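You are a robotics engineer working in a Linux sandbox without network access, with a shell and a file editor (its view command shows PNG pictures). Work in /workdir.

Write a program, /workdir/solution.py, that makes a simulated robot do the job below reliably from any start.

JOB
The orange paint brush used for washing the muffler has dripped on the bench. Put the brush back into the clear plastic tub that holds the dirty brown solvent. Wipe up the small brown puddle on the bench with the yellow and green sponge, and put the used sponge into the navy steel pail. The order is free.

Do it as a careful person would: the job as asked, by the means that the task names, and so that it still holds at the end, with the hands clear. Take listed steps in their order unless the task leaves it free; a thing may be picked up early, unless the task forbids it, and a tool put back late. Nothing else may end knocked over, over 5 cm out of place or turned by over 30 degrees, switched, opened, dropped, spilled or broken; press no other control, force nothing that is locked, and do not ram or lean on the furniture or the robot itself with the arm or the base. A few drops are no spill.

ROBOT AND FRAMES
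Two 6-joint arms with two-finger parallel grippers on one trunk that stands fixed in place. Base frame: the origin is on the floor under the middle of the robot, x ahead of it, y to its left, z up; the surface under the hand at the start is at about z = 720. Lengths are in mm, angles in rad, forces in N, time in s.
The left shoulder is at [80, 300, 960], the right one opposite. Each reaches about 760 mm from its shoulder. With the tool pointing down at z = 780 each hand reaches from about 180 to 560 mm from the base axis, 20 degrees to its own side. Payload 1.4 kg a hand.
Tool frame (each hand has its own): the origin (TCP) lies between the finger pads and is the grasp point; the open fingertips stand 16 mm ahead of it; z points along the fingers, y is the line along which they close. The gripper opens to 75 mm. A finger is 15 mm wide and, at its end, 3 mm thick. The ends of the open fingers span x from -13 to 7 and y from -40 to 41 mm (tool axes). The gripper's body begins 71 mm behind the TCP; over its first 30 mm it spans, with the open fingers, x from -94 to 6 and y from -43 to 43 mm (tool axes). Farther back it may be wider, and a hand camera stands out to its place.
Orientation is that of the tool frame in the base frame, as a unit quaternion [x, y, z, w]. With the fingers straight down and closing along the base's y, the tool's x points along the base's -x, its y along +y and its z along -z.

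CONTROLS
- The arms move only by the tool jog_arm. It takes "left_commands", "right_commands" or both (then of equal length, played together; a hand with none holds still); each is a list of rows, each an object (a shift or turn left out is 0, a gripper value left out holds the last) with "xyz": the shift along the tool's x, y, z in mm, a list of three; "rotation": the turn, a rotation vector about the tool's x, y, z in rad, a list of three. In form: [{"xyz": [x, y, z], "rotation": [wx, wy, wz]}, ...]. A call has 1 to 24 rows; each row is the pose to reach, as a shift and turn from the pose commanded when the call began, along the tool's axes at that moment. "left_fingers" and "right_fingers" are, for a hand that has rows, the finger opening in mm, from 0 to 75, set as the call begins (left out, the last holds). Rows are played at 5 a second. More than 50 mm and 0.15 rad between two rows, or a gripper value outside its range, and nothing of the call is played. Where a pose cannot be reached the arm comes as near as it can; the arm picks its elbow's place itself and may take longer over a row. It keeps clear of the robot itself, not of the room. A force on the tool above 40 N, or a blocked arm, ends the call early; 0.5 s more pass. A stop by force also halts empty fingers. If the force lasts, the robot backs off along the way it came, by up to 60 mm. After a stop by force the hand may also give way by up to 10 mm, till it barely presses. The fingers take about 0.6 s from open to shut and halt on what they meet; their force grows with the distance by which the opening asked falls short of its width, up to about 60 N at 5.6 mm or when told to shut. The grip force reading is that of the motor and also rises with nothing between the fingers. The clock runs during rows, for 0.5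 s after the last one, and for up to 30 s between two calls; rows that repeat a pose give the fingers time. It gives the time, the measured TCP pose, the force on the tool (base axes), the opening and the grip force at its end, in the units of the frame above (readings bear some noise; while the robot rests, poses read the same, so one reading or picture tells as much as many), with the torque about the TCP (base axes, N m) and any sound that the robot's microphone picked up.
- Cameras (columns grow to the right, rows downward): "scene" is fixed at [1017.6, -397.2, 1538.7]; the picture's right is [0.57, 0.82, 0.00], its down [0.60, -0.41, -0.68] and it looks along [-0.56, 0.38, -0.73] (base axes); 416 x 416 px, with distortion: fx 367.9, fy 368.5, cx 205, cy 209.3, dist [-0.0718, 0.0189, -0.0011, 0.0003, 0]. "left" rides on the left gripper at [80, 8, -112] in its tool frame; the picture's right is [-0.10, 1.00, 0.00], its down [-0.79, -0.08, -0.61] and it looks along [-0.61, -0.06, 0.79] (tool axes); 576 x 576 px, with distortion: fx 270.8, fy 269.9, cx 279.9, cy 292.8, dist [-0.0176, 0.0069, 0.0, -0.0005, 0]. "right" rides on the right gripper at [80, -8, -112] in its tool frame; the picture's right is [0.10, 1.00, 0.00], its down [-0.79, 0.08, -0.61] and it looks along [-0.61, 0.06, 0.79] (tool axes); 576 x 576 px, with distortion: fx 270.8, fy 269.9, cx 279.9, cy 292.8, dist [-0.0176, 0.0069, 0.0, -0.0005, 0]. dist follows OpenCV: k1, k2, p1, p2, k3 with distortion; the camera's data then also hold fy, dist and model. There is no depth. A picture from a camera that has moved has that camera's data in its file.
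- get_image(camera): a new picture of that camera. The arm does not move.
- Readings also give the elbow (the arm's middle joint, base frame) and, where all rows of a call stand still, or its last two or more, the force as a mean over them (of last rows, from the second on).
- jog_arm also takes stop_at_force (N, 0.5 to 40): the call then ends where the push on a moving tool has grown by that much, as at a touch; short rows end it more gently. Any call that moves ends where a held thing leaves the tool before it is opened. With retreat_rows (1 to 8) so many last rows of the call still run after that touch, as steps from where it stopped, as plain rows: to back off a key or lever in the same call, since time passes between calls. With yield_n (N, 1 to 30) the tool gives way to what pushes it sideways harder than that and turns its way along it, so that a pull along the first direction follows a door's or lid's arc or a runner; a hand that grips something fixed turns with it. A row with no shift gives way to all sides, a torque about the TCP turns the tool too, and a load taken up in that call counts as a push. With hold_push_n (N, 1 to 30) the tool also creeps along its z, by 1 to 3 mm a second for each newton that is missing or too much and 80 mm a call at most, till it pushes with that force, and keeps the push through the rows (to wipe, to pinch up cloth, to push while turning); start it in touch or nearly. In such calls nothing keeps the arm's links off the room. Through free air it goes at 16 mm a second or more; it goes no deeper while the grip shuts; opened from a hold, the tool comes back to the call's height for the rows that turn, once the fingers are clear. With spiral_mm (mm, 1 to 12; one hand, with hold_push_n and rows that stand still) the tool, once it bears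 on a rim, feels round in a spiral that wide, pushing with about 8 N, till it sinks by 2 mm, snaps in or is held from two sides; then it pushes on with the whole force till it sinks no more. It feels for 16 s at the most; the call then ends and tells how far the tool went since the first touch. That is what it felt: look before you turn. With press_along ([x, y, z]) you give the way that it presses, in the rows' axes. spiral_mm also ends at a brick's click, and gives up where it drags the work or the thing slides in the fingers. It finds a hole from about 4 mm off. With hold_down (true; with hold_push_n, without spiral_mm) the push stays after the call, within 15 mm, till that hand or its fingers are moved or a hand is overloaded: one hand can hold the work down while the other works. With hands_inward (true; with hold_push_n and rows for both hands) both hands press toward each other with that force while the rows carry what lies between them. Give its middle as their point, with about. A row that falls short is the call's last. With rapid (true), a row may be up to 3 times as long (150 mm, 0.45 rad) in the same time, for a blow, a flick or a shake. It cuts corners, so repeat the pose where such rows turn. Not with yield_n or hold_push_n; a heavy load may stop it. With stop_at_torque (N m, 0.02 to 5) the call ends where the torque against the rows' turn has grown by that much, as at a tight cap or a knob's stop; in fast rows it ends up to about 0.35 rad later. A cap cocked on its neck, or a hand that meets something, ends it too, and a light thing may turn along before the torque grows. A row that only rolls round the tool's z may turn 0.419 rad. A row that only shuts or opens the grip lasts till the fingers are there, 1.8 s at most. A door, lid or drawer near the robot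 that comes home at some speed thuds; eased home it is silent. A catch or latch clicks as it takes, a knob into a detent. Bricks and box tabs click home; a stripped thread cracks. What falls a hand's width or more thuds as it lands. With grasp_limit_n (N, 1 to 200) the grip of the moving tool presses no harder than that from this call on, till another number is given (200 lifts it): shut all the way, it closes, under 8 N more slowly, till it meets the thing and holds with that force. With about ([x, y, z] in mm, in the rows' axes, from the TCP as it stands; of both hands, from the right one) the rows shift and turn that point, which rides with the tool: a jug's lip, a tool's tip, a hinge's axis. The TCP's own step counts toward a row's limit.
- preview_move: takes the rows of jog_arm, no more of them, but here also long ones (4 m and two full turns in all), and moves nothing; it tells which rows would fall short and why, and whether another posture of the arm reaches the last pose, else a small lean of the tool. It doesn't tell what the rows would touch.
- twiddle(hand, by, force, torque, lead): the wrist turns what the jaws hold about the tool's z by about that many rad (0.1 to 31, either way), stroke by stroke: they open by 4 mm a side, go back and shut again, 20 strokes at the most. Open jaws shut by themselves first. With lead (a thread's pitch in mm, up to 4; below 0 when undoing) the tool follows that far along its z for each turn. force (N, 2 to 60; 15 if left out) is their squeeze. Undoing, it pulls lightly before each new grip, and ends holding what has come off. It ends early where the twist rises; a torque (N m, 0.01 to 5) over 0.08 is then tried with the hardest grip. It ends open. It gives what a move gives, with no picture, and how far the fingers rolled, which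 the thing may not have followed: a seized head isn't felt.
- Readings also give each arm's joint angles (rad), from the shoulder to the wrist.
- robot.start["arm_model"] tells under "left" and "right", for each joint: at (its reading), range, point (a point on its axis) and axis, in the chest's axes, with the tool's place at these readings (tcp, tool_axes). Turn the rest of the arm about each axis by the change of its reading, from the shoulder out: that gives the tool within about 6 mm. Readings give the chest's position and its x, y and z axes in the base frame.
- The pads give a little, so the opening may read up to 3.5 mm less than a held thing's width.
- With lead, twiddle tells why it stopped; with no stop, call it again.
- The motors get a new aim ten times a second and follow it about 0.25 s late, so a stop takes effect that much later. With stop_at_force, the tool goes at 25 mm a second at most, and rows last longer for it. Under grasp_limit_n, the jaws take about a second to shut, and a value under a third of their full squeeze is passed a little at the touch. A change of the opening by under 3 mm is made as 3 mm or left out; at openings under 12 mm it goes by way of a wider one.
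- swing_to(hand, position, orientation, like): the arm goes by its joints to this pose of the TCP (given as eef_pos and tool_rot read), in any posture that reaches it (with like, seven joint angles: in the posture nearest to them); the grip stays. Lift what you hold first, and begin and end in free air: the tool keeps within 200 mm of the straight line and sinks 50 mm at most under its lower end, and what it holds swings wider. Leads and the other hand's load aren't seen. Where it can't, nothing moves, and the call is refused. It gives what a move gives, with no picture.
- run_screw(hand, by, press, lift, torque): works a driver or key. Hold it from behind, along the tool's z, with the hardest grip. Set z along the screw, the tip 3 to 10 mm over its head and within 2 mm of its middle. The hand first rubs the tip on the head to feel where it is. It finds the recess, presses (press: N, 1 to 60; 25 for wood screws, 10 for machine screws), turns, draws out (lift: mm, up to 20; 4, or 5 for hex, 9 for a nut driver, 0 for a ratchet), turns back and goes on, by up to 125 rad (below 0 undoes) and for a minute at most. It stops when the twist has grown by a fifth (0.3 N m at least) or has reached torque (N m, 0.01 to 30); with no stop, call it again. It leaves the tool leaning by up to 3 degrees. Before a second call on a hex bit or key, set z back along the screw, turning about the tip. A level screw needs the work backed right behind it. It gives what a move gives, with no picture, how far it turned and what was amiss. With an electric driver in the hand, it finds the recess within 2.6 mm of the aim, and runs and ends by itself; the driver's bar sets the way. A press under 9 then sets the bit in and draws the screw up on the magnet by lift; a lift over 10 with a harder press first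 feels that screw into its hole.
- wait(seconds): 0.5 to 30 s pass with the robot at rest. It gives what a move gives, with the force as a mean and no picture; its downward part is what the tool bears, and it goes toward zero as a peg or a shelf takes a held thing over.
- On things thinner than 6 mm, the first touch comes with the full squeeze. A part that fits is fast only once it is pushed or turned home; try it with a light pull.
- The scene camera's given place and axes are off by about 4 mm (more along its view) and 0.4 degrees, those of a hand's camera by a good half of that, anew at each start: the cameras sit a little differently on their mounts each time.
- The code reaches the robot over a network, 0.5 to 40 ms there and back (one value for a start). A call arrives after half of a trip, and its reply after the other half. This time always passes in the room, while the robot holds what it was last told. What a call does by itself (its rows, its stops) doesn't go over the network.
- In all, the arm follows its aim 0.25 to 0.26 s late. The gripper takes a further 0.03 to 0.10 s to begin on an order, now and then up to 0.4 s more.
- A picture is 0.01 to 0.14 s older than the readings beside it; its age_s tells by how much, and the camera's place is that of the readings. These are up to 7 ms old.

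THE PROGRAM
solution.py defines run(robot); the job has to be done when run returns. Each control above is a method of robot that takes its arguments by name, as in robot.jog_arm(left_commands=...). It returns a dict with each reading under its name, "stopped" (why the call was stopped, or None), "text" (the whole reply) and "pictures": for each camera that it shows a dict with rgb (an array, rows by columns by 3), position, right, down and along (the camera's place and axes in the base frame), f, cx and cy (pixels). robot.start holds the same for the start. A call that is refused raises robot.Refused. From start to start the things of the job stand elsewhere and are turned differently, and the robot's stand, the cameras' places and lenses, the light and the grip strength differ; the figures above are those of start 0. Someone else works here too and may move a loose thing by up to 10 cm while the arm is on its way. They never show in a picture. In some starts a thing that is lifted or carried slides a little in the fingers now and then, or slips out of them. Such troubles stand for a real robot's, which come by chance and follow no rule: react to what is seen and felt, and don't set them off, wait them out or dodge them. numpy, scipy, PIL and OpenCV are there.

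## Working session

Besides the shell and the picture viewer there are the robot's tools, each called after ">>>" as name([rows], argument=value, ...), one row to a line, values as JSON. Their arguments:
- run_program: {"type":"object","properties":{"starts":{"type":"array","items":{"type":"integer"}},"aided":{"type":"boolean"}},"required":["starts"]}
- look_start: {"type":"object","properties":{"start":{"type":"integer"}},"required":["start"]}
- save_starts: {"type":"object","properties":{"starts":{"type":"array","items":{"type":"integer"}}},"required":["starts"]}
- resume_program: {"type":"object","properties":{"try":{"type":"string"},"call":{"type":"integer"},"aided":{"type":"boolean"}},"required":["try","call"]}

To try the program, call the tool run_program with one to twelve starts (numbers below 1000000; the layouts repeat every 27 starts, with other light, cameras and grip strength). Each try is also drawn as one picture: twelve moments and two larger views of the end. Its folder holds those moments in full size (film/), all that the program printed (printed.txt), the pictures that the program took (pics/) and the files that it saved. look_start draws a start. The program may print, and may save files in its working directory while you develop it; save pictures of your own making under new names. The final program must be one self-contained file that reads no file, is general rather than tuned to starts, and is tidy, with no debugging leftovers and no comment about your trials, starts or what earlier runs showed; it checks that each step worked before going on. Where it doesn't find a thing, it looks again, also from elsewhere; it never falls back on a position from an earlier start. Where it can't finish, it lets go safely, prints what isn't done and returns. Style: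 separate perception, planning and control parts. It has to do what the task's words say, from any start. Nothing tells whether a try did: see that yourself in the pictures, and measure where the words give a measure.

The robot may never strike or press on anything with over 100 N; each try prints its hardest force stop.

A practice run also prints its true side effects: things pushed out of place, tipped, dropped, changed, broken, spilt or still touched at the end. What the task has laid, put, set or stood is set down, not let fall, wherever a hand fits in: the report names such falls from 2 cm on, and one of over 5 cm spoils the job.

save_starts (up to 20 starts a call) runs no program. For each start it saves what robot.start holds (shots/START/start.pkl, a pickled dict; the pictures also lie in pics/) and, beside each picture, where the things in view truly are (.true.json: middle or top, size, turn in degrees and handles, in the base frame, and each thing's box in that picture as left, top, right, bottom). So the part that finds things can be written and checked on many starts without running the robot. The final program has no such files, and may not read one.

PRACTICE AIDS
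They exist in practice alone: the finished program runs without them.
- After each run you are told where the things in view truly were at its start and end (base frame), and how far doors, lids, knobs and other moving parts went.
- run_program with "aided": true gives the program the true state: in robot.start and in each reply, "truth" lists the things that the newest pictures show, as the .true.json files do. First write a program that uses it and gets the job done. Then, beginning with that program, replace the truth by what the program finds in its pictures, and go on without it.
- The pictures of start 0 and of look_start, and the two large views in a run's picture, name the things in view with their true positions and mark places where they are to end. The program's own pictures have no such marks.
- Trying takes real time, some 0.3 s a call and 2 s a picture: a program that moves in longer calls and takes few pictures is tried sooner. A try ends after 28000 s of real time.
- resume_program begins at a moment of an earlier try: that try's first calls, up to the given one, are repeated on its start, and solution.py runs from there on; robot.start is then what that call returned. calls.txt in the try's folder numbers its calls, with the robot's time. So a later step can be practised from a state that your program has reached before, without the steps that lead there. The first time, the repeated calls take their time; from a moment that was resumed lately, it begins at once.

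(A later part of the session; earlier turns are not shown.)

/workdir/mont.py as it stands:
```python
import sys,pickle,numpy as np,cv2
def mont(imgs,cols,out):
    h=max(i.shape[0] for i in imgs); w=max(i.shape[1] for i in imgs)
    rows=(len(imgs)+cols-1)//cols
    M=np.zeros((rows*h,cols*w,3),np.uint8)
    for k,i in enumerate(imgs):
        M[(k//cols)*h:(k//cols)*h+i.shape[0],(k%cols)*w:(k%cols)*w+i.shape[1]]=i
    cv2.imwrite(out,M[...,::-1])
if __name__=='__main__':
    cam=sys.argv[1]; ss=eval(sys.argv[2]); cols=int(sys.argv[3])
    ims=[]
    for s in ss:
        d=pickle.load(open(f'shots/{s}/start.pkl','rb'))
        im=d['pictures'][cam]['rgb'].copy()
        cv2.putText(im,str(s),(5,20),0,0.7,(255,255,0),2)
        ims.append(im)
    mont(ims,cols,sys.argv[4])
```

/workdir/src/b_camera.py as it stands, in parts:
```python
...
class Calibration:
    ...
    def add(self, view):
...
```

```bash
cd /workdir && cat src/f_control.py
```

```text
# ======================================================================================
# Control: the arms and the cameras
# ======================================================================================

class Setback(Exception):
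    """A step has not worked out. The job then looks again and makes a new plan."""


def read_tool(reading, hand):
    return pose(reading[hand + "_eef_pos"], Rotation.from_quat(reading[hand + "_tool_rot"]).as_matrix())


class Arm:
    """One arm. It is given true poses and turns them into the rows that its motors need."""

    MOST_ROWS = 24
    EMPTY_WIDTH = 4.0

    def __init__(self, robot, hand, calibration):
        self.robot, self.hand, self.calibration = robot, hand, calibration
        self.reading = robot.start
        self.command = read_tool(self.reading, hand)
        self.opening, self.held = FULL_OPENING, None

    @property
    def pose(self):
        return self.calibration.true_pose(self.hand, read_tool(self.reading, self.hand))

    @property
    def aim(self):
        return self.calibration.true_pose(self.hand, self.command)

    @property
    def joints(self):
        return solve_joints(self.hand, self.aim)[0]

    @property
    def width(self):
        return float(self.reading[self.hand + "_width"])

    @property
    def shape(self):
        return HandShape(self.hand, max(self.width, self.opening), self.held)

    @property
    def load(self):
        """The held thing in the base frame."""
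        return Sighting(self.held.model, self.pose @ self.held.frame)

    @property
    def balls(self):
        return self.shape.whole(solve_joints(self.hand, self.pose)[0])

    def play(self, poses, **options):
        """Goes through closely spaced poses."""
        goals = [self.calibration.read_pose(self.hand, tool) for tool in poses]
        for start in range(0, len(goals), self.MOST_ROWS):
            part = goals[start:start + self.MOST_ROWS]
            steps = [difference(self.command, goal) for goal in part]
            rows = [{"xyz": step[:3].tolist(), "rotation": step[3:].tolist()} for step in steps]
            self.reading = self.robot.jog_arm(**{self.hand + "_commands": rows}, **options)
            stopped = self.reading["stopped"]
            self.command = read_tool(self.reading, self.hand) if stopped else part[-1]
            if stopped or self.held is not None and self.width < self.EMPTY_WIDTH:
                raise Setback(f"the {self.hand} arm stopped: {stopped or 'its fingers are empty'}")

    def slide(self, *goals, step=16.0):
        """Goes in straight lines through the goals."""
        poses, last = [], self.aim
        for goal in goals:
            way = difference(last, goal)
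            count = int(max(np.linalg.norm(way[:3]) / step, np.linalg.norm(way[3:]) / (step * 0.004))) + 1
            poses += [between(last, goal, share) for share in np.linspace(0, 1, count + 1)[1:]]
            last = goal
        self.play(poses + [last])

    def nudge(self, shift, step=16.0):
        self.slide(shifted(self.aim, shift), step=step)

    def swing(self, waypoints):
        """Goes through joint waypoints, more gently with a load."""
        step = 32.0 if self.held is None else 22.0
        chain = [self.joints] + list(waypoints)
        fine = [tool_pose(self.hand, joints) for a, b in zip(chain, chain[1:]) for joints in joint_steps(a, b, 0.006)]
        poses = [self.aim]
        for tool, following in zip(fine, fine[1:]):
            way = difference(poses[-1], following)
            if np.linalg.norm(way[:3]) > step or np.linalg.norm(way[3:]) > step * 0.004:
                poses.append(tool)
        self.play(poses[1:] + [fine[-1]] * 2)

    def miss(self, goal):
        return goal[:3, 3] - self.pose[:3, 3]

    def follow(self, goal, press=0.0):
        """Goes on to a goal, aiming beyond it by as much as the soft joints are trailing."""
        self.slide(shifted(goal, np.clip(self.miss(self.aim), -8.0, 8.0) - UP * press), step=8.0)

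    def haul(self, goal, tolerance, step=10.0):
        """Goes level to a goal against friction, and makes up for what that has held the hand back."""
        way = self.miss(goal) * LEVEL
        self.slide(shifted(goal, UP * (self.aim[2, 3] - goal[2, 3])), step=step)
        short = self.miss(goal) @ way / np.linalg.norm(way)
        if short > 45.0:
            raise Setback(f"something holds the {self.hand} hand back")
        if short > tolerance:
            self.nudge(way * short / np.linalg.norm(way), step)

    def fingers(self, opening, force=200.0):
        self.opening = float(opening)
        self.play([self.aim] * 3, grasp_limit_n=force, **{self.hand + "_fingers": self.opening})

    def open_to(self, opening):
        self.held = None
        if opening != self.opening:
            self.fingers(opening)

    @contextlib.contextmanager
    def lowered(self, goal, press=0.0):
        """Comes straight down to a goal, aiming press beyond it, and goes straight up again whatever happens."""
        top = self.aim[2, 3]
        try:
            self.follow(shifted(goal, UP * 15.0))
            self.follow(goal, press)
            if self.miss(goal)[2] < -12.0:
                raise Setback(f"the {self.hand} hand has met something on its way down")
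            yield
        finally:
            self.nudge(UP * (top + SAG - self.aim[2, 3]), step=10.0)


class Lookout:
    """Takes pictures, places them by the calibration and keeps the scene up to date with them."""

    def __init__(self, robot, calibration, arms, scene):
        self.robot, self.calibration, self.arms, self.scene = robot, calibration, arms, scene
        self.views = []
        for camera in ("scene",) + HANDS:
            self._place(View(camera, robot.start["pictures"][camera]), True)
        for view in self.views:
            self._study(view)

    def look(self, camera):
        view = View(camera, self.robot.get_image(camera=camera)["pictures"][camera])
        self._place(view, camera in HANDS)
        self._study(view)
        return view

    def sight(self, name, hand):
        """A fresh sighting of a thing from that hand or, if it has a poor view, from the fixed camera; or None."""
        found = [self.look(hand).found.get(name)]
        if found[0] is None or found[0].error > 5.0:
            found.append(self.look("scene").found.get(name))
        return min(filter(None, found), key=lambda each: each.error, default=None)

    def review(self):
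        """Goes over all pictures again with what the calibration has learned since."""
        self.scene.lost.update(MODELS)
        for view in self.views:
            self._study(view)

    def _place(self, view, calibrate):
        if view.camera in HANDS:
            tool = view.given @ inverse(self.calibration.mounts[view.camera])
            view.joints = solve_joints(view.camera, tool)[0]
            hide_own_hand(view, tool, self.arms[view.camera].width)
        view.pose = self.calibration.predict(view)
        for hand, arm in self.arms.items():
            if hand != view.camera:
                view.hide_balls(arm.balls)
        if calibrate:
            self.calibration.add(view)
            self.calibration.solve()
        self.views.append(view)

    def _study(self, view):
        arm = self.arms.get(view.camera)
        if arm is not None and arm.held is not None:
            self._study_load(view, arm)
        view.found = {}
        things = self.scene.things
        for name in (name for name in MODELS if name not in self.scene.away):
            last, pail = things.get(name), things.get("pail") if name != "pail" else None
            found = find_on_bench(name, view, last, pail) if last is None or last.on_bench else None
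            if found is None and last is not None and arm is not None:
                found = find_near(view, last, ON_BENCH, pail)
            if found is None:
                continue
            view.found[name] = found
            if name in self.scene.lost or found.error < last.error + 1.0 or found.apart(last) > 12.0 + 2 * found.error:
                things[name] = found
                self.scene.lost.discard(name)

    def _study_load(self, view, arm):
        """Sees how the held thing sits in the fingers, then leaves its part of the picture aside."""
        tool = view.pose @ inverse(self.calibration.camera_mount(arm.hand))
        load = Sighting(arm.held.model, tool @ arm.held.frame)
        if load.model.name == "brush":
            found = find_near(view, load, IN_HAND)
            if found is not None and found.apart(load) > 10.0:
                load, arm.held = found, Sighting(found.model, inverse(tool) @ found.frame)
        view.hide(load.corners, grow=8)
```

```bash
cd /workdir && cat src/g_skills.py src/h_job.py
```

```text
# ======================================================================================
# Control: skills made of looks and motions
# ======================================================================================

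GRIP_FORCE = {"brush": 30.0, "sponge": 10.0}
GRIP_WIDTHS = {"brush": (7.0, 32.0), "sponge": (14.0, 66.0)}
TOUCHING, WIPING, DRAGGING = 4.0, 12.0, 24.0


class Worker:
    """The robot's skills. The soft arms press by aiming beyond what they touch."""

    def __init__(self, robot):
        start = robot.start
        self.calibration = Calibration(
            {hand: inverse(read_tool(start, hand)) @ View(hand, start["pictures"][hand]).given for hand in HANDS})
        self.arms = {hand: Arm(robot, hand, self.calibration) for hand in HANDS}
        self.scene = Scene()
        self.lookout = Lookout(robot, self.calibration, self.arms, self.scene)

    def holder(self, name):
        return first(arm for arm in self.arms.values() if arm.held is not None and arm.held.model.name == name)

    def travel(self, arm, goal):
        """Goes to a pose in free air, with an eye on the pail where the way leads close by it."""
        other = self.arms[opposite(arm.hand)]
        route = plan_route(arm.shape, arm.joints, solve_joints(arm.hand, goal)[0],
                           self.scene.obstacles() + [Floor(), Cluster(other.balls)])
        if route is None:
            raise Setback("there is no free way")
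        pail = self.scene.things.get("pail")
        for count, stage in enumerate(split_route(arm.shape, arm.joints, route, pail)):
            if count > 0:
                self.lookout.look("scene")
                if self.scene.things["pail"].apart(pail) > 20.0:
                    raise Setback("the pail has moved")
            arm.swing(stage)
        if np.linalg.norm(arm.miss(goal)) > 35.0:
            arm.command = read_tool(arm.reading, arm.hand)
            raise Setback(f"the {arm.hand} arm has fallen short")

    def rise(self, arm):
        above = hover(arm.shape, arm.aim, 45.0, self.scene.obstacles())
        if above is not None:
            arm.slide(above)

    def park(self, hand):
        arm, goal = self.arms[hand], parking_pose(hand)
        if np.linalg.norm(arm.miss(goal)) > 30.0:
            self.travel(arm, goal)

    def use(self, hand):
        """The arm of that hand, once the other one is out of its way."""
        self.park(opposite(hand))
        return self.arms[hand]

    def view_from(self, hand, tool):
        self.travel(self.use(hand), tool)
        return self.lookout.look(hand)

    def views_of(self, hand, point, rolls=(0.0,)):
        """Pictures of a point, one for each roll of the hand for which there is room."""
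        for roll in rolls:
            tool = overlook(self.arms[hand].shape, point, self.scene, roll)
            if tool is not None:
                yield self.view_from(hand, tool)

    def search(self, name):
        """Makes sure of where a thing is: looks from the fixed camera, over its last place and all about."""
        def views():
            yield self.lookout.look("scene")
            if last is not None:
                yield from self.views_of(nearer_hand(last.place), last.place, (0.0, 0.8, -0.8))
            for hand in HANDS:
                for tool in survey_poses(hand):
                    yield self.view_from(hand, tool)

        last, seen = self.scene.things.get(name), []
        if name not in self.scene.lost:
            return last
        for view in views():
            seen = [view] + seen[:2] if view.camera in HANDS else seen
            if name in self.scene.lost and name in OPENING and len(seen) == 3:
                found = find_anyhow(name, seen)
                if found is not None:
                    self.scene.things[name] = found
                    self.scene.lost.discard(name)
            if name not in self.scene.lost:
                return self.scene.things[name]
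        raise Setback(f"the {name} is nowhere to be seen")

    def close_in(self, name, plan):
        """Brings a hand over a thing in steps, till it is seen where the plan has it. Returns the arm and the move."""
        move, thing = None, self.search(name)
        for step in range(8):
            move = move or plan()
            if move is None:
                raise Setback(f"there is no way to work on the {name}")
            arm = self.use(move.hand)
            held, low = arm.held, shifted(move.tool, UP * move.rise)
            if held is None:
                arm.open_to(move.opening)
            high, way = hover(arm.shape, low, 50.0, self.scene.obstacles()), difference(arm.aim, low)
            close = high is None or step > 0 and np.linalg.norm(way[:3]) < 110.0 and np.linalg.norm(way[3:]) < 0.4
            self.travel(arm, low if close else high)
            seen = self.lookout.sight(name, move.hand)
            if seen is None:
                self.scene.lost.add(name)
                raise Setback(f"the {name} is not where it was")
            changed = seen.model is not thing.model or seen.apart(thing) > 7.0 or arm.held is not held
            move = None if changed else move.carried(thing.motion_to(seen))
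            self.scene.things[name] = thing = seen
            if close and not changed:
                return arm, move
        raise Setback(f"the {name} does not stay in place")

    def take(self, name, plan):
        arm, grasp = self.close_in(name, plan)
        narrowest, widest = GRIP_WIDTHS[name]
        with arm.lowered(grasp.tool, TOUCHING if name == "brush" else 0.0):
            arm.fingers(0.0, GRIP_FORCE[name])
            if not narrowest < arm.width < widest:
                arm.open_to(grasp.opening)
                self.scene.lost.add(name)
                raise Setback(f"the fingers have missed the {name}")
            arm.held = held_as(self.scene.things.pop(name), arm.pose)
            self.scene.away.add(name)
        self.lookout.look(arm.hand)
        return arm

    def expect(self, thing):
        """Notes that a thing which was away should now lie about there on the bench."""
        model = thing.model
        self.scene.things[model.name] = Sighting(model, flat_pose(*thing.place[:2], yaw_of(thing.frame), model.rest))
        self.scene.away.discard(model.name)
        self.scene.lost.add(model.name)

    def check_grip(self, arm):
        """Takes note if the held thing has left the fingers."""
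        if arm.held is None:
            return
        name, load = arm.held.model.name, arm.load
        with contextlib.suppress(Setback):
            arm.fingers(0.0, GRIP_FORCE[name])
        if arm.width < GRIP_WIDTHS[name][0]:
            arm.open_to(OPENING[name])
            self.expect(load)

    def lay(self, arm, tool):
        """Sets the held thing down on the bench."""
        name, low = arm.held.model.name, shifted(tool, UP * STRAIGHT_DOWN)
        self.use(arm.hand)
        self.travel(arm, low)
        self.lookout.look(arm.hand)
        if not can_set_down(arm.shape, tool, self.scene.obstacles(), 4.0):
            raise Setback(f"the place for the {name} is no longer free")
        with arm.lowered(tool, TOUCHING):
            self.expect(arm.load)
            arm.open_to(OPENING[name])
        self.rise(arm)
        self.lookout.look(arm.hand)

    def drag_sponge(self):
        arm, move = self.close_in("sponge", lambda: plan_drag(self.scene.things["sponge"], self.scene))
        sponge = self.scene.things["sponge"]
        with arm.lowered(move.tool, DRAGGING):
            self.expect(Sighting(sponge.model, shifted(sponge.frame, move.path[0][:3, 3] - move.tool[:3, 3])))
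            arm.haul(move.path[0], 8.0)
        self.rise(arm)
        self.lookout.look(arm.hand)

    def wipe(self, arm, strokes):
        """Rubs the held sponge to and fro along each stroke."""
        self.use(arm.hand)
        for start, end in strokes:
            low = shifted(start, UP * STRAIGHT_DOWN)
            self.travel(arm, low)
            self.lookout.look(arm.hand)
            if min(arm.shape.room(between(start, end, share), self.scene.obstacles()) for share in (0, 0.5, 1)) < 4.0:
                raise Setback("the way over the puddle is no longer free")
            with arm.lowered(start, WIPING):
                origin = arm.aim
                for goal in (end, start):
                    arm.haul(goal, 6.0, step=12.0)
                arm.slide(origin)

    def lean_brush(self, arm):
        """Leans the held brush in the tub."""
        _, move = self.close_in("tub", lambda: plan_tub(arm.hand, arm.held, self.scene))
        with arm.lowered(move.tool, TOUCHING / 2):
            self.scene.things["brush"] = arm.load
            arm.open_to(min(move.opening, arm.width + 20.0))

    def move_pail(self, goal):
        """Slides the pail to a place."""
        hand = nearer_hand(goal)
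        arm, move = self.close_in("pail", lambda: plan_pail_move(hand, self.scene, goal))
        way = move.path[0][:3, 3] - move.tool[:3, 3]
        with arm.lowered(move.tool):
            self.expect(Sighting(MODELS["pail"][0], pose(goal)))
            arm.haul(move.path[0], 5.0, step=8.0)
            arm.nudge((move.path[0][:3, 3] - arm.aim[:3, 3] - way * 14.0 / np.linalg.norm(way)) * LEVEL, step=8.0)
        self.rise(arm)
        self.lookout.look(hand)

    def lower_sponge(self, arm):
        """Lowers the held sponge to the pail's floor, lets go and comes out by the same way."""
        _, move = self.close_in("pail", lambda: plan_lowering(arm.hand, arm.held, self.scene))
        gone = [arm.aim]
        try:
            for tool in move.path[:1] + move.path[1::2]:
                arm.follow(tool)
                if arm.miss(tool)[2] < -20.0:
                    raise Setback("the hand has met something on its way into the pail")
                gone.append(arm.aim)
            arm.open_to(move.opening)
        finally:
            arm.slide(*gone[::-1], step=10.0)
            self.rise(arm)


# ======================================================================================
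# The job
# ======================================================================================

class Job:
    """The steps of the job. Each does what is needed next, and returns True once it has seen that it is done."""

    TURNS = 12
    WIPING_PASSES = 4

    def __init__(self, robot):
        self.robot, self.worker = robot, Worker(robot)
        self.scene, self.lookout = self.worker.scene, self.worker.lookout
        self.survey_left = [(hand, tool) for part in (slice(3), slice(3, None))
                            for hand in HANDS for tool in list(survey_poses(hand))[part]]
        self.puddle, self.unwiped, self.passes = None, None, 0
        self.pail_home = None

    def attempt(self, step):
        """Repeats a step till it is done. Returns None then, or else what stood in its way."""
        trouble = "it could not be confirmed"
        for _ in range(self.TURNS):
            try:
                if step():
                    return None
            except (Setback, self.robot.Refused) as setback:
                trouble = str(setback)
                for arm in self.worker.arms.values():
                    with contextlib.suppress(Setback, self.robot.Refused):
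                        self.worker.check_grip(arm)
        return trouble

    def survey(self):
        """Looks the bench over from several sides, till the things and the puddle have been found."""
        while self.survey_left:
            self.worker.view_from(*self.survey_left.pop(0))
            if len(self.survey_left) <= 6:
                self.lookout.review()
                self.scene.bench = BenchOutline(self.worker.calibration)
                self.scene.puddle = find_puddle(self.lookout.views, list(self.scene.things.values()), self.scene.bench)
                if self.scene.puddle is not None and not self.scene.lost:
                    break
        self.puddle = self.unwiped = self.scene.puddle
        return True

    def set_aside(self, arm, serves=None, others=()):
        """Lays the held thing on the bench, if possible where serves(thing) holds."""
        model = arm.held.model
        tool = None
        if serves is not None:
            tool = plan_resting(arm.hand, arm.held, self.scene, lambda frame: serves(Sighting(model, frame)), others)
        if tool is None:
            tool = plan_resting(arm.hand, arm.held, self.scene, lambda frame: True)
        if tool is None:
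            raise Setback(f"there is no free place for the {model.name}")
        self.worker.lay(arm, tool)

    def return_brush(self):
        worker, scene = self.worker, self.scene
        tub = worker.search("tub")
        hand = nearer_hand(tub.place)
        if "brush" in scene.away and worker.holder("brush") is None:
            return self.check_brush(hand)
        if worker.holder("brush") is None:
            if brush_in_tub(worker.search("brush"), tub):
                return True
            worker.take("brush", lambda: brush_grasp(hand, scene))
        arm = worker.holder("brush")
        if plan_tub(arm.hand, arm.held, scene) is None:
            self.set_aside(arm, lambda brush: cost_of(brush_for_tub(hand, brush, scene)) <= 2.0)
        else:
            worker.lean_brush(arm)
        return False

    def check_brush(self, hand):
        worker, scene = self.worker, self.scene
        views = list(worker.views_of(hand, scene.things["tub"].place + UP * 30.0, (0.7, -0.7)))
        brush = find_anyhow("brush", views, [scene.things["brush"].frame]) if views else None
        if brush is None:
            worker.expect(scene.things["brush"])
            return False
        scene.things["brush"] = brush
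        if not brush_in_tub(brush, scene.things["tub"]):
            scene.away.discard("brush")
        return "brush" in scene.away

    def wipe_puddle(self):
        worker, scene = self.worker, self.scene
        if self.puddle is None:
            raise Setback("no puddle has been found")
        arm = worker.holder("sponge")
        if arm is not None:
            if len(self.unwiped) > 0:
                strokes, covered = plan_wiping(arm.hand, arm.held, scene, self.unwiped)
                worker.wipe(arm, strokes)
                self.unwiped, self.passes = self.unwiped[~covered], self.passes + 1
            ready = self.scene_for_sponge()
            hand = nearer_hand(ready.things["pail"].place)
            self.set_aside(arm, lambda sponge: sponge_for_pail(hand, sponge, ready, GENTLE_FALL) is not None,
                           [Drum(ready.things["pail"].frame)])
            return False
        if self.passes > 0:
            views = list(worker.views_of(nearer_hand(self.puddle.mean(axis=0)), np.r_[self.puddle.mean(axis=0), BENCH], (0.6, -0.6)))
            remains = puddle_remains(views, list(scene.things.values()), self.puddle) if views else None
            if remains is not None and len(remains) == 0:
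                return True
            if self.passes >= self.WIPING_PASSES:
                raise Setback("a stain remains")
            self.unwiped = self.puddle if remains is None else np.vstack([remains, self.unwiped])
        sponge = worker.search("sponge")
        if cost_of(sponge_for_wiping(sponge, scene, self.unwiped)) > 5.0 and plan_drag(sponge, scene) is not None:
            worker.drag_sponge()
        else:
            worker.take("sponge", lambda: sponge_for_wiping(scene.things["sponge"], scene, self.unwiped))
        return False

    def scene_for_sponge(self):
        """The scene with the pail where a hand can reach down to its floor."""
        pail = self.worker.search("pail")
        hand = nearer_hand(pail.place)
        if np.linalg.norm((pail.place - arm_base(hand))[:2]) < 520.0:
            return self.scene
        place = first(pail_places(hand, self.scene))
        return self.scene if place is None else self.scene.imagine(pail.model, pose(place))

    def bin_sponge(self):
        worker, scene = self.worker, self.scene
        hand = nearer_hand(worker.search("pail").place)
        arm = worker.holder("sponge")
        if arm is None and ("sponge" in scene.away or "sponge" in scene.lost):
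            pail = scene.things["pail"]
            if any(sponge_in_pail(view, scene.things["pail"]) for view in worker.views_of(hand, pail.place + UP * 60.0, (0.0, 0.8))):
                scene.things.pop("sponge", None)
                scene.away.add("sponge")
                return True
            if "sponge" in scene.away:
                worker.expect(Sighting(MODELS["sponge"][0], pail.frame))
        if arm is not None:
            if plan_lowering(arm.hand, arm.held, scene) is None:
                self.set_aside(arm, lambda sponge: sponge_for_pail(hand, sponge, scene, MOST_FALL) is not None)
            else:
                worker.lower_sponge(arm)
            return False
        worker.search("sponge")
        ready = self.scene_for_sponge()
        if ready is not scene:
            if self.pail_home is None:
                self.pail_home = scene.things["pail"].place
            worker.move_pail(ready.things["pail"].place)
            return False
        worker.take("sponge", lambda: sponge_for_pail(hand, scene.things["sponge"], scene, GENTLE_FALL)
                    or sponge_for_pail(hand, scene.things["sponge"], scene, MOST_FALL))
        return False

    def restore_pail(self):
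        if self.pail_home is None:
            return True
        if np.linalg.norm(self.worker.search("pail").place - self.pail_home) < 20.0:
            return True
        self.worker.move_pail(self.pail_home)
        return False

    def clear_hands(self):
        for arm in self.worker.arms.values():
            if arm.held is not None:
                self.set_aside(arm)
        for hand in HANDS:
            self.worker.park(hand)
        return True


def run(robot):
    job = Job(robot)
    for step, undone in ((job.survey, "the bench has not been looked over"),
                         (job.return_brush, "the brush is not in the tub"),
                         (job.wipe_puddle, "the puddle is not wiped up"),
                         (job.bin_sponge, "the sponge is not in the pail"),
                         (job.restore_pail, "the pail is not back in its place"),
                         (job.clear_hands, "the hands are not clear")):
        trouble = job.attempt(step)
        if trouble is not None:
            print(f"Not done: {undone} ({trouble}).")
```

```bash
cd /workdir && cat pn.py; cat dev/sum.sh; ls runs | tail -20; ls runs/019_start123 runs/019_start123/film; dev/sum.sh 019_start123 160 | head -120
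```

```text
import sys,glob,cv2,numpy as np
from mont import mont
# pn.py SIZE run:look,look ...   (look numbers as in log.txt; f<k> = film frame)
S=int(sys.argv[1]); ims=[]
for a in sys.argv[2:]:
    run,ks=a.split(':'); d=glob.glob(f'runs/{run.replace("_","_start")}')[0]
    fs=sorted(glob.glob(d+'/pics/*.png'),key=lambda f:int(f.split('/')[-1].split('_')[0]))[2:]; fl=sorted(glob.glob(d+'/film/*'))
    for k in ks.split(','):
        f=fl[int(k[1:])] if k[0]=='f' else fs[int(k)]
        im=cv2.resize(cv2.imread(f)[...,::-1],(S,S),interpolation=cv2.INTER_AREA); im=(255*(im/255.)**.7).astype(np.uint8).copy(); cv2.putText(im,run[4:]+' '+k+' '+f.split('/')[-1][:-4],(4,14),0,.5,(255,255,0),1); ims.append(im)
mont(ims,min(len(ims),1600//S),'v/a.png')
for d in /workdir/runs/$1*/; do echo "== $d"; grep -E '^>>|EXC|^  =|plan ' $d/log.txt | grep -vE '^>> (return_brush|wipe_puddle|bin_sponge|restore_pail)|<< (return_brush|wipe_puddle|bin_sponge|restore_pail)' | sed 's/array//g; s/, {.name.*//; s/  */ /g; s/[()'"'"']//g; s/ [0-9.]*s$//' | tr '\n' ';' | cut -c1-${2:-2500}; echo; done
014_start119
015_start119
016_start0
017_start108
017_start110
017_start114
017_start116
018_start108
019_start112
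019_start113
019_start118
019_start119
019_start120
019_start122
019_start123
019_start124
019_start129
019_start130
019_start131
019_start133
runs/019_start123:
calls.txt
film
film.png
log.txt
pics
printed.txt
solution.py
views.pkl

runs/019_start123/film:
00_0s.png
01_36s.png
02_70s.png
03_102s.png
04_142s.png
05_204s.png
06_305s.png
07_433s.png
08_524s.png
09_551s.png
10_593s.png
11_623s.png
== /workdir/runs/019_start123/
>> survey t0; = find_puddle 1719, [531. , 36.8], [ 88., 100.];>> take brush t24; plan brush right, [ 479.4, -305.2, 737. ], lean 0, cost 0.0;>> lay t40;>> take 
```

```bash
cd /workdir && dev/sum.sh 019_start123 6000; grep -n "LOOK" runs/019_start123/log.txt | cut -c1-120 | sed -n 25,70p
```

```text
== /workdir/runs/019_start123/
>> survey t0; = find_puddle 1719, [531. , 36.8], [ 88., 100.];>> take brush t24; plan brush right, [ 479.4, -305.2, 737. ], lean 0, cost 0.0;>> lay t40;>> take brush t59; plan brush left, [440.8, -16. , 737. ], lean 0, cost 0.0;>> lean_brush t83; plan tub left, [452.4, 207.3, 780. ], lean 20, cost 0.0;<< lean_brush EXC Setback the tub is not where it was;>> lean_brush t98; plan tub left, [450.4, 208.7, 780. ], lean 20, cost 0.0; = find_anyhow [461.2 219.5 763.3] y54 a0.98 s1.00 e3.2, pitch -19;>> take sponge t125; plan sponge left, [616.5, 127.6, 750.3], lean 12, cost 4.0;>> wipe t149;<< wipe EXC Setback the way over the puddle is no longer free;>> wipe t202;>> lay t221; = puddle_remains 617;>> take sponge t247; plan sponge left, [456.2, -2. , 747. ], lean 0, cost 0.0;>> wipe t266;>> lay t284; = puddle_remains 370;>> take sponge t317; plan sponge left, [437.9, 5.4, 747. ], lean 0, cost 0.0;>> wipe t366;>> lay t386; = puddle_remains 87;>> take sponge t410; plan sponge left, [437.7, 3.3, 747. ], lean 0, cost 0.0;>> wipe t428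;>> lay t448; = puddle_remains 83; = puddle_remains 81; = puddle_remains 85;>> move_pail t490; plan pail right, [ 681.9, -112.9, 851.2], lean 45, cost 0.0;>> take sponge t522; plan sponge right, [454. , -22.4, 754.5], lean 16, cost 5.0;>> lower_sponge t547; plan pail right, [ 501.8, -122.2, 925.9], lean 12, cost 3.0; = sponge_in_pail True;>> move_pail t589; plan pail right, [ 413.7, -188.3, 803. ], lean 50, cost 0.0;>> clear_hands t616;

87:  LOOK 25 left R2.6/3.3 tub [470.3 234.2 720. ] y53 a1.00 s0.22 e4.3 d[-4.7  2.2] | sponge [619.8 131.5 736. ] y95 a0
96:  LOOK 26 left R3.3/4.0 sponge [619.5 130.9 736. ] y96 a0.99 s1.00 e2.6 d[-3.5  3.9]
98:  LOOK 27 left R5.7/6.4 sponge [618.2 132.4 736. ] y96 a1.00 s0.43 e4.0 d[-4.8  5.4]
106:  LOOK 28 left R4.7/5.4 sponge [621.7 131.1 736. ] y96 a0.93 s1.00 e1.8 d[-1.3  4.1]
108:  LOOK 29 left R2.3/3.3 sponge [621.6 131.3 736. ] y96 a0.95 s1.00 e1.5 d[-1.4  4.3]
113:  LOOK 30 left R4.6/5.2 
119:  LOOK 31 scene R224.7/407.6 pail [ 728.8 -100.3  720. ] y22 a1.00 s1.00 e4.2 d[-0.2  6.7]
121:  LOOK 32 scene R14.8/14.8 pail [ 728.8 -100.3  720. ] y23 a1.00 s1.00 e4.2 d[-0.2  6.7] | tub [512.4 209.  720. ] y
123:  LOOK 33 scene R3.8/3.9 pail [ 728.8 -100.3  720. ] y24 a1.00 s1.00 e4.2 d[-0.2  6.7] | tub [512.8 209.5 720. ] y50
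125:  LOOK 34 left R4.0/4.8 
133:  LOOK 35 left R14.5/15.4 
145:  LOOK 36 left R4.0/5.0 
152:  LOOK 37 left R3.6/4.5 sponge [457.    1.9 736. ] y-99 a0.89 s0.96 e1.8 d[-0.   5.9]
156:  LOOK 38 left R5.7/6.8 pail [726.3 -95.8 720. ] y28 a0.98 s0.21 e9.0 d[-2.7 11.2] | sponge [456.1   1.2 736. ] y82 
158:  LOOK 39 left R2.2/3.3 sponge [456.6   1.  736. ] y81 a0.93 s0.96 e2.1 d[-0.4  5. ]
163:  LOOK 40 left R2.3/3.3 sponge [456.2  -1.1 736. ] y81 a0.86 s1.00 e1.9 d[-0.8  2.9]
165:  LOOK 41 left R4.1/5.2 sponge [456.9  -1.  736. ] y81 a0.93 s1.00 e1.6 d[-0.1  3. ]
170:  LOOK 42 left R4.3/5.1 
176:  LOOK 43 scene R3.1/3.2 pail [727.8 -99.9 720. ] y23 a1.00 s0.99 e4.2 d[-1.2  7.1] | tub [512.5 207.9 720. ] y49 a0
178:  LOOK 44 left R3.8/4.9 
190:  LOOK 45 scene R4.1/4.2 pail [727.8 -99.9 720. ] y23 a1.00 s1.00 e4.2 d[-1.2  7.1] | tub [512.8 208.9 720. ] y49 a0
192:  LOOK 46 left R4.3/5.3 
199:  LOOK 47 left R2.7/3.8 sponge [439.6   3.  736. ] y92 a0.93 s1.00 e1.7 d[-0.4  5. ]
203:  LOOK 48 left R2.1/3.3 sponge [440.8   2.6 736. ] y92 a0.89 s0.75 e1.7 d[0.8 4.6]
205:  LOOK 49 left R2.2/3.4 sponge [438.    2.4 736. ] y92 a0.90 s1.00 e1.9 d[-2.   4.4]
210:  LOOK 50 left R4.5/5.7 sponge [440.1   2.9 736. ] y93 a0.88 s1.00 e1.8 d[0.1 4.9]
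212:  LOOK 51 left R2.3/5.4 sponge [439.2   3.2 736. ] y93 a0.96 s1.00 e1.5 d[-0.8  5.2]
217:  LOOK 52 left R3.9/4.7 
223:  LOOK 53 scene R3.8/3.9 pail [727.1 -99.5 720. ] y23 a1.00 s1.00 e4.2 d[-1.9  7.5] | tub [512.4 209.8 720. ] y51 a0
225:  LOOK 54 left R4.2/5.4 tub [500.5 213.4 720. ] y58 a0.97 s0.23 e4.7 d[ 25.5 -18.6]
237:  LOOK 55 left R5.0/6.3 
244:  LOOK 56 left R2.8/4.2 sponge [438.9   0.6 736. ] y93 a0.93 s1.00 e1.8 d[-0.1  5.6]
248:  LOOK 57 left R2.3/3.7 sponge [440.  -0. 736.] y93 a0.93 s0.72 e1.7 d[1. 5.]
250:  LOOK 58 left R2.3/3.6 sponge [437.8   0.3 736. ] y93 a0.94 s1.00 e1.9 d[-1.2  5.3]
255:  LOOK 59 left R4.4/5.9 sponge [438.7   0.5 736. ] y92 a0.93 s1.00 e1.8 d[-0.3  5.5]
257:  LOOK 60 left R2.6/4.1 sponge [438.8   0.9 736. ] y93 a0.99 s1.00 e1.4 d[-0.2  5.9]
262:  LOOK 61 left R4.5/6.0 
268:  LOOK 62 scene R4.3/4.7 pail [726.4 -99.5 720. ] y22 a1.00 s1.00 e4.1 d[-2.6  7.5] | tub [511.5 207.8 720. ] y50 a0
270:  LOOK 63 left R4.7/6.2 tub [500.8 212.7 720. ] y58 a0.97 s0.27 e4.3 d[ 25.8 -19.3]
281:  LOOK 64 left R4.1/5.1 
288:  LOOK 65 left R2.7/4.0 sponge [458.2   1.1 736. ] y85 a0.94 s0.89 e1.7 d[-2.8  5.1]
292:  LOOK 66 left R2.1/3.3 pail [723.1 -95.  720. ] y22 a0.98 s0.22 e8.5 d[-5.9 12. ] | sponge [457.9   0.6 736. ] y86 
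294:  LOOK 67 left R2.2/3.3 sponge [459.4   0.1 736. ] y85 a0.96 s0.96 e2.0 d[-1.6  4.1]
299:  LOOK 68 left R2.3/3.5 pail [723.5 -95.5 720. ] y22 a0.98 s0.26 e7.5 d[-5.5 11.5] | tub [720.  401.4 720. ] y103 a0
301:  LOOK 69 left R2.2/3.4 sponge [459.2   0.3 736. ] y85 a0.97 s0.97 e1.9 d[-1.8  4.3]
306:  LOOK 70 left R4.8/6.1 pail [723.8 -96.5 720. ] y25 a0.97 s0.25 e7.2 d[-5.2 10.5] | sponge [457.9   0.9 736. ] y86 
```

```bash
cd /workdir && python pn.py 530 019_123:3,28,36,37,48,f11
```

```text
(no output)
```

View /workdir/v/a.png

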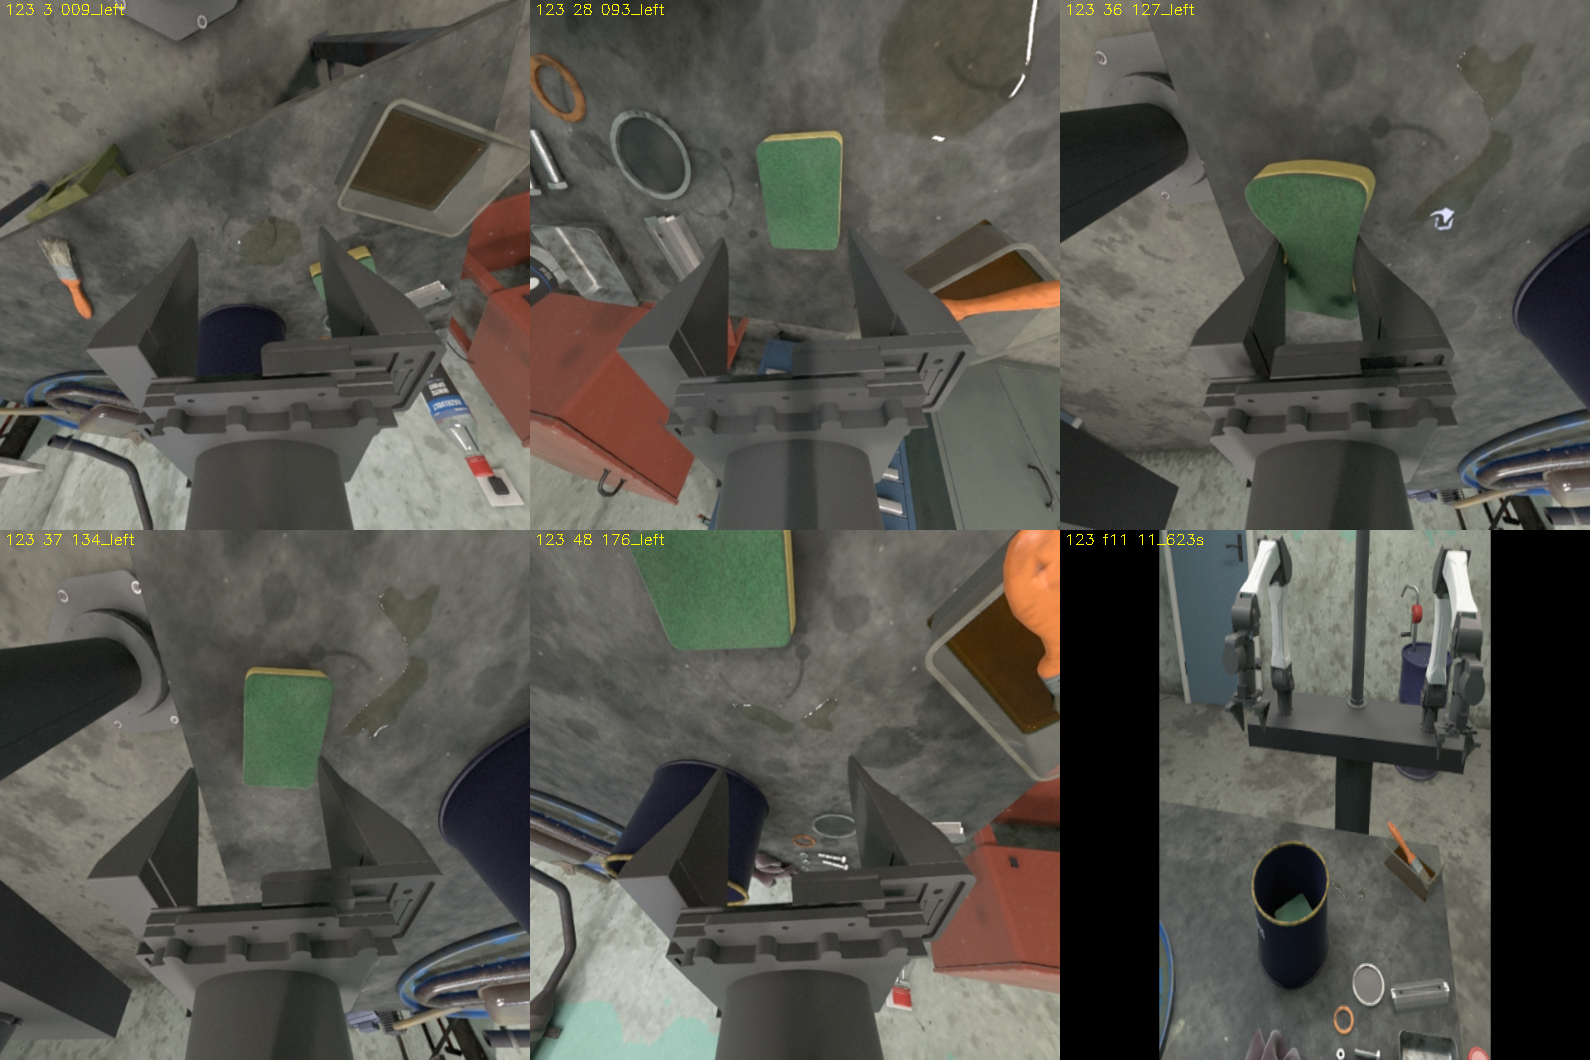

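```bash
cd /workdir && grep -n "LOOK" runs/019_start123/log.txt | grep -o "LOOK [0-9]* [a-z]*\|tub [^|]*" | tr '\n' ' ' | sed 's/LOOK/\nLOOK/g' | grep tub | head -40; python - <<'E'
import glob,cv2,numpy as np
d='runs/019_start123'
fs=sorted(glob.glob(d+'/pics/*.png'),key=lambda f:int(f.split('/')[-1].split('_')[0]))[2:]
ims=[cv2.resize(cv2.imread(fs[k]),None,fx=1.9,fy=1.9,interpolation=cv2.INTER_CUBIC) for k in (31,32)]
cv2.imwrite('v/a.png',(255*(np.hstack(ims)/255.)**.7).astype(np.uint8))
E
```

```text
LOOK 1 left tub [468.8 231.7 720. ] y53 a1.00 s1.00 e2.1 d[-6.2 -0.3] 
LOOK 2 left tub [470.3 232.2 720. ] y53 a0.96 s1.00 e3.2 d[-4.7  0.2]  
LOOK 3 left tub [468.8 232.5 720. ] y53 a0.95 s1.00 e2.8 d[-6.2  0.5]  
LOOK 6 right tub [474.6 234.6 720. ] y53 a0.87 s0.70 e4.8 d[-0.4  2.6]  
LOOK 22 left tub [470.2 235.3 720. ] y53 a1.00 s0.68 e1.9 d[-4.8  3.3]  
LOOK 23 left tub [470.5 234.5 720. ] y53 a1.00 s0.21 e5.4 d[-4.5  2.5]  
LOOK 25 left tub [470.3 234.2 720. ] y53 a1.00 s0.22 e4.3 d[-4.7  2.2]  
LOOK 32 scene tub [512.4 209.  720. ] y49 a0.85 s0.92 e8.1 d[ 37.4 -23. ] 
LOOK 33 scene tub [512.8 209.5 720. ] y50 a0.85 s1.00 e7.7 d[ 37.8 -22.5] 
LOOK 43 scene tub [512.5 207.9 720. ] y49 a0.87 s1.00 e7.8 d[ 37.5 -24.1] 
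LOOK 45 scene tub [512.8 208.9 720. ] y49 a0.87 s1.00 e7.9 d[ 37.8 -23.1] 
LOOK 53 scene tub [512.4 209.8 720. ] y51 a0.83 s1.00 e8.1 d[ 37.4 -22.2] 
LOOK 54 left tub [500.5 213.4 720. ] y58 a0.97 s0.23 e4.7 d[ 25.5 -18.6] 
LOOK 62 scene tub [511.5 207.8 720. ] y50 a0.85 s1.00 e8.0 d[ 36.5 -24.2] 
LOOK 63 left tub [500.8 212.7 720. ] y58 a0.97 s0.27 e4.3 d[ 25.8 -19.3] 
LOOK 68 left tub [720.  401.4 720. ] y103 a0.78 s0.70 e8.9 d[245.  169.4]  
LOOK 75 scene tub [512.  207.4 720. ] y47 a0.87 s1.00 e8.0 d[ 37.  -24.6] 
LOOK 76 scene tub [512.1 209.  720. ] y48 a0.87 s1.00 e8.2 d[ 37.1 -23. ] 
LOOK 77 scene tub [511.6 207.9 720. ] y47 a0.87 s1.00 e8.0 d[ 36.6 -24.1] 
LOOK 81 scene tub [512.6 210.1 720. ] y50 a0.86 s1.00 e8.1 d[ 37.6 -21.9] 
LOOK 82 scene tub [512.1 206.9 720. ] y47 a0.88 s1.00 e7.8 d[ 37.1 -25.1] 
LOOK 83 scene tub [511.7 208.  720. ] y47 a0.86 s1.00 e8.1 d[ 36.7 -24. ] 
LOOK 87 scene tub [511.4 209.3 720. ] y50 a0.87 s1.00 e7.9 d[ 36.4 -22.7] 
LOOK 90 scene tub [512.  208.8 720. ] y47 a0.86 s1.00 e8.2 d[ 37.  -23.2] 
LOOK 92 scene tub [513.1 210.9 720. ] y50 a0.85 s1.00 e8.0 d[ 38.1 -21.1] 
```

View /workdir/v/a.png

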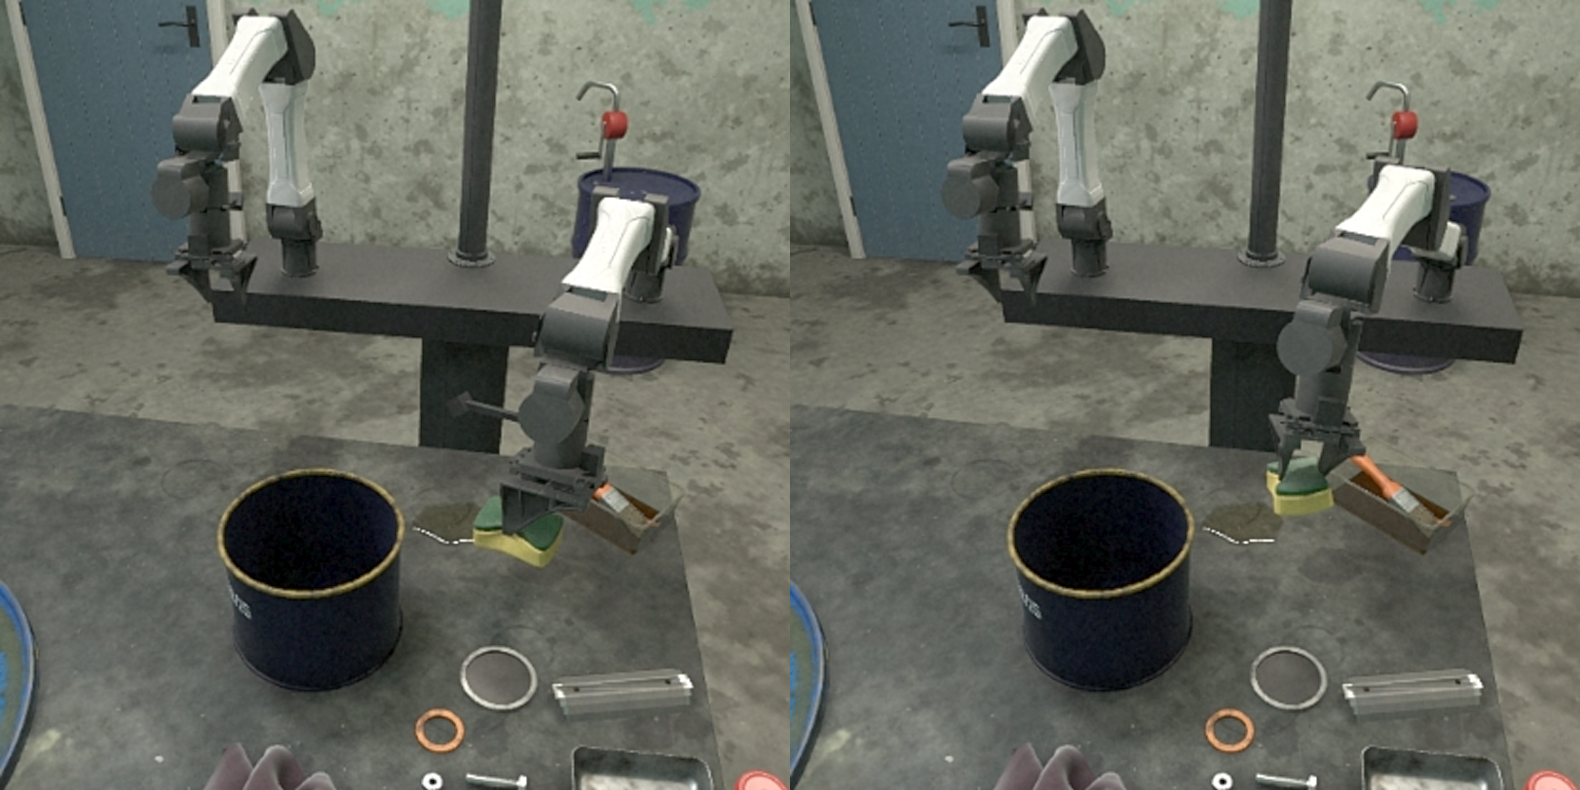

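```bash
cd /workdir && cat > dev/stat.py <<'E'
import glob,re,numpy as np,sys
rows=[]
for f in sorted(glob.glob('runs/*/log.txt')):
    if f[5:8]<(sys.argv[1] if len(sys.argv)>1 else '012'): continue
    for l in open(f):
        m=re.match(r'\s+LOOK (\d+) (\w+)',l)
        if not m: continue
        for s in re.finditer(r'(pail|tub|brush|sponge) \[([^\]]*)\] y\S+ a(\S+) s(\S+) e(\S+) d\[([^\]]*)\]',l):
            d=np.array(s[6].split(),float)
            rows.append((f[5:-8],int(m[1]),'scene' if m[2]=='scene' else 'hand',s[1],float(s[3]),float(s[4]),float(s[5]),np.hypot(*d)))
print(len(rows))
for n in('pail','tub','brush','sponge'):
  for c in('scene','hand'):
    R=[r for r in rows if r[3]==n and r[2]==c]
    if not R: continue
    A=np.array([r[4:] for r in R]); good=A[:,3]<15
    print(n,c,len(R),'good: agree pct',np.percentile(A[good,0],[2,10,50]).round(2),'err pct',np.percentile(A[good,2],[50,90,98]).round(1),'d pct',np.percentile(A[good,3],[50,90]).round(1))
    seen=set()
    for r in R:
        if r[7]>=15 and (r[0],round(r[7]/8)) not in seen: seen.add((r[0],round(r[7]/8))); print('     BAD',r[0],r[1],'a%.2f s%.2f e%.1f d%.0f'%r[4:])
E
python dev/stat.py; cat dev/scenes.py dev/tdrag.py
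```

```text
948
pail scene 169 good: agree pct [0.98 0.98 1.  ] err pct [4.2 6.9 7.1] d pct [ 7.9 11.4]
     BAD 019_start112 41 a1.00 s1.00 e4.4 d16
     BAD 019_start131 60 a0.97 s1.00 e7.1 d15
pail hand 122 good: agree pct [0.77 0.82 0.98] err pct [4.7 8.1 8.9] d pct [ 6.4 11.6]
     BAD 019_start112 12 a0.92 s0.38 e8.8 d16
     BAD 019_start112 15 a0.98 s0.29 e6.4 d21
     BAD 019_start122 41 a0.80 s0.22 e7.9 d20
     BAD 019_start122 49 a0.95 s0.30 e7.3 d15
     BAD 019_start131 104 a0.92 s0.32 e7.5 d21
     BAD 019_start131 119 a0.71 s0.49 e7.3 d16
tub scene 74 good: agree pct [0.84 0.84 0.85] err pct [7.4 7.7 7.9] d pct [ 6.7 14.4]
     BAD 019_start112 35 a0.81 s1.00 e6.5 d44
     BAD 019_start112 42 a0.80 s1.00 e6.7 d45
     BAD 019_start120 10 a0.94 s1.00 e8.1 d18
     BAD 019_start120 13 a0.93 s0.79 e8.4 d21
     BAD 019_start122 26 a0.92 s1.00 e7.3 d15
     BAD 019_start123 32 a0.85 s0.92 e8.1 d44
     BAD 019_start123 43 a0.87 s1.00 e7.8 d45
tub hand 103 good: agree pct [0.79 0.86 0.99] err pct [3.2 4.9 5.8] d pct [ 7.1 11.8]
     BAD 019_start113 2 a0.98 s1.00 e2.8 d16
     BAD 019_start122 2 a0.76 s0.56 e6.6 d18
     BAD 019_start123 54 a0.97 s0.23 e4.7 d32
     BAD 019_start123 68 a0.78 s0.70 e8.9 d298
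     BAD 019_start131 1 a0.99 s1.00 e2.4 d24
     BAD 019_start131 104 a0.92 s1.00 e8.9 d241
brush scene 17 good: agree pct [0.84 0.89 0.98] err pct [6.8 7.6 8.4] d pct [6.8 9.7]
brush hand 138 good: agree pct [0.87 0.9  0.98] err pct [2.1 3.6 5. ] d pct [ 6.4 10.8]
     BAD 019_start122 29 a0.92 s1.00 e1.9 d15
sponge scene 80 good: agree pct [0.78 0.79 0.97] err pct [5.5 6.9 7. ] d pct [ 9.7 10.9]
     BAD 019_start112 37 a0.78 s1.00 e6.4 d16
sponge hand 245 good: agree pct [0.78 0.84 0.96] err pct [3.4 5.3 6.9] d pct [ 7.2 13.2]
     BAD 019_start112 16 a1.00 s0.61 e3.5 d16
     BAD 019_start113 3 a1.00 s0.67 e4.5 d15
     BAD 019_start120 17 a0.91 s1.00 e2.7 d16
     BAD 019_start122 36 a0.93 s0.47 e5.0 d18
import sys; sys.path.insert(0,'/workdir/dev'); from data import *; exec(load('abcde'))
np.set_printoptions(precision=0,suppress=True,linewidth=200)
import os
def scene_of(s):
    f=f'/workdir/dev/sc{s}.pkl'
    if not os.path.exists(f):
        V,D=views(s,globals())
        class C: pass
        C.views=[V[i] for i in D['cal']]; C.pairs=D['pairs']
        W=[v for v in V if v.tag in('scene','homeL','homeR','l0','l1','l2','r0','r1','r2')]
        T={n:min([f for f in [find_on_bench(n,v) for v in W] if f],key=lambda f:f.error) for n in MODELS}
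        B=BenchOutline(C); pickle.dump(({n:t.frame for n,t in T.items()},B.sides,find_puddle(W,list(T.values()),B)),open(f,'wb'))
    T,sides,pud=pickle.load(open(f,'rb')); S=Scene(); S.things={n:Sighting(MODELS[n][0],t) for n,t in T.items()}
    S.bench=BenchOutline.__new__(BenchOutline); S.bench.sides=sides; S.puddle=pud; return S

def after_brush(S):
    B=S.things['brush']; g=brush_grasp('left',S); held=g.held
    if g.hand!='left' or plan_tub('left',held,S) is None:
        t=plan_resting(g.hand,g.held,S,lambda f:cost_of(brush_for_tub('left',Sighting(B.model,f),S))<=2); held=brush_for_tub('left',Sighting(B.model,t@g.held.frame),S).held
    m=plan_tub('left',held,S); S.things['brush']=Sighting(B.model,m.tool@held.frame); return S
exec(open('/workdir/dev/scenes.py').read())
for s in range(108,135):
    S=after_brush(scene_of(s)); Sp=S.things['sponge']
    G=[first(wiping_grasps(h,Sp,S)) for h in HANDS]; g=sponge_for_wiping(Sp,S,S.puddle)
    out=[s,Sp.place[:2],round(np.degrees(yaw_of(Sp.frame))),['%.1f'%cost_of(x) for x in G]]
    if g: out+=[g.hand,'%.1f'%g.cost,'cover %.2f'%plan_wiping(g.hand,g.held,S,S.puddle)[1].mean()]
    if cost_of(g)>5:
        t=time.time(); m=plan_drag(Sp,S)
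        if m:
            way=m.path[0][:3,3]-m.tool[:3,3]; S2=S.imagine(Sp.model,shifted(Sp.frame,way))
            out+=['drag',m.hand,way[:2],'lean %.0f'%np.degrees(np.arccos(-m.tool[2,2])),'then %.1f'%cost_of(sponge_for_wiping(S2.things['sponge'],S2,S.puddle)),'%.1fs'%(time.time()-t)]
        else: out.append('NO DRAG')
    print(*out,flush=True)
```

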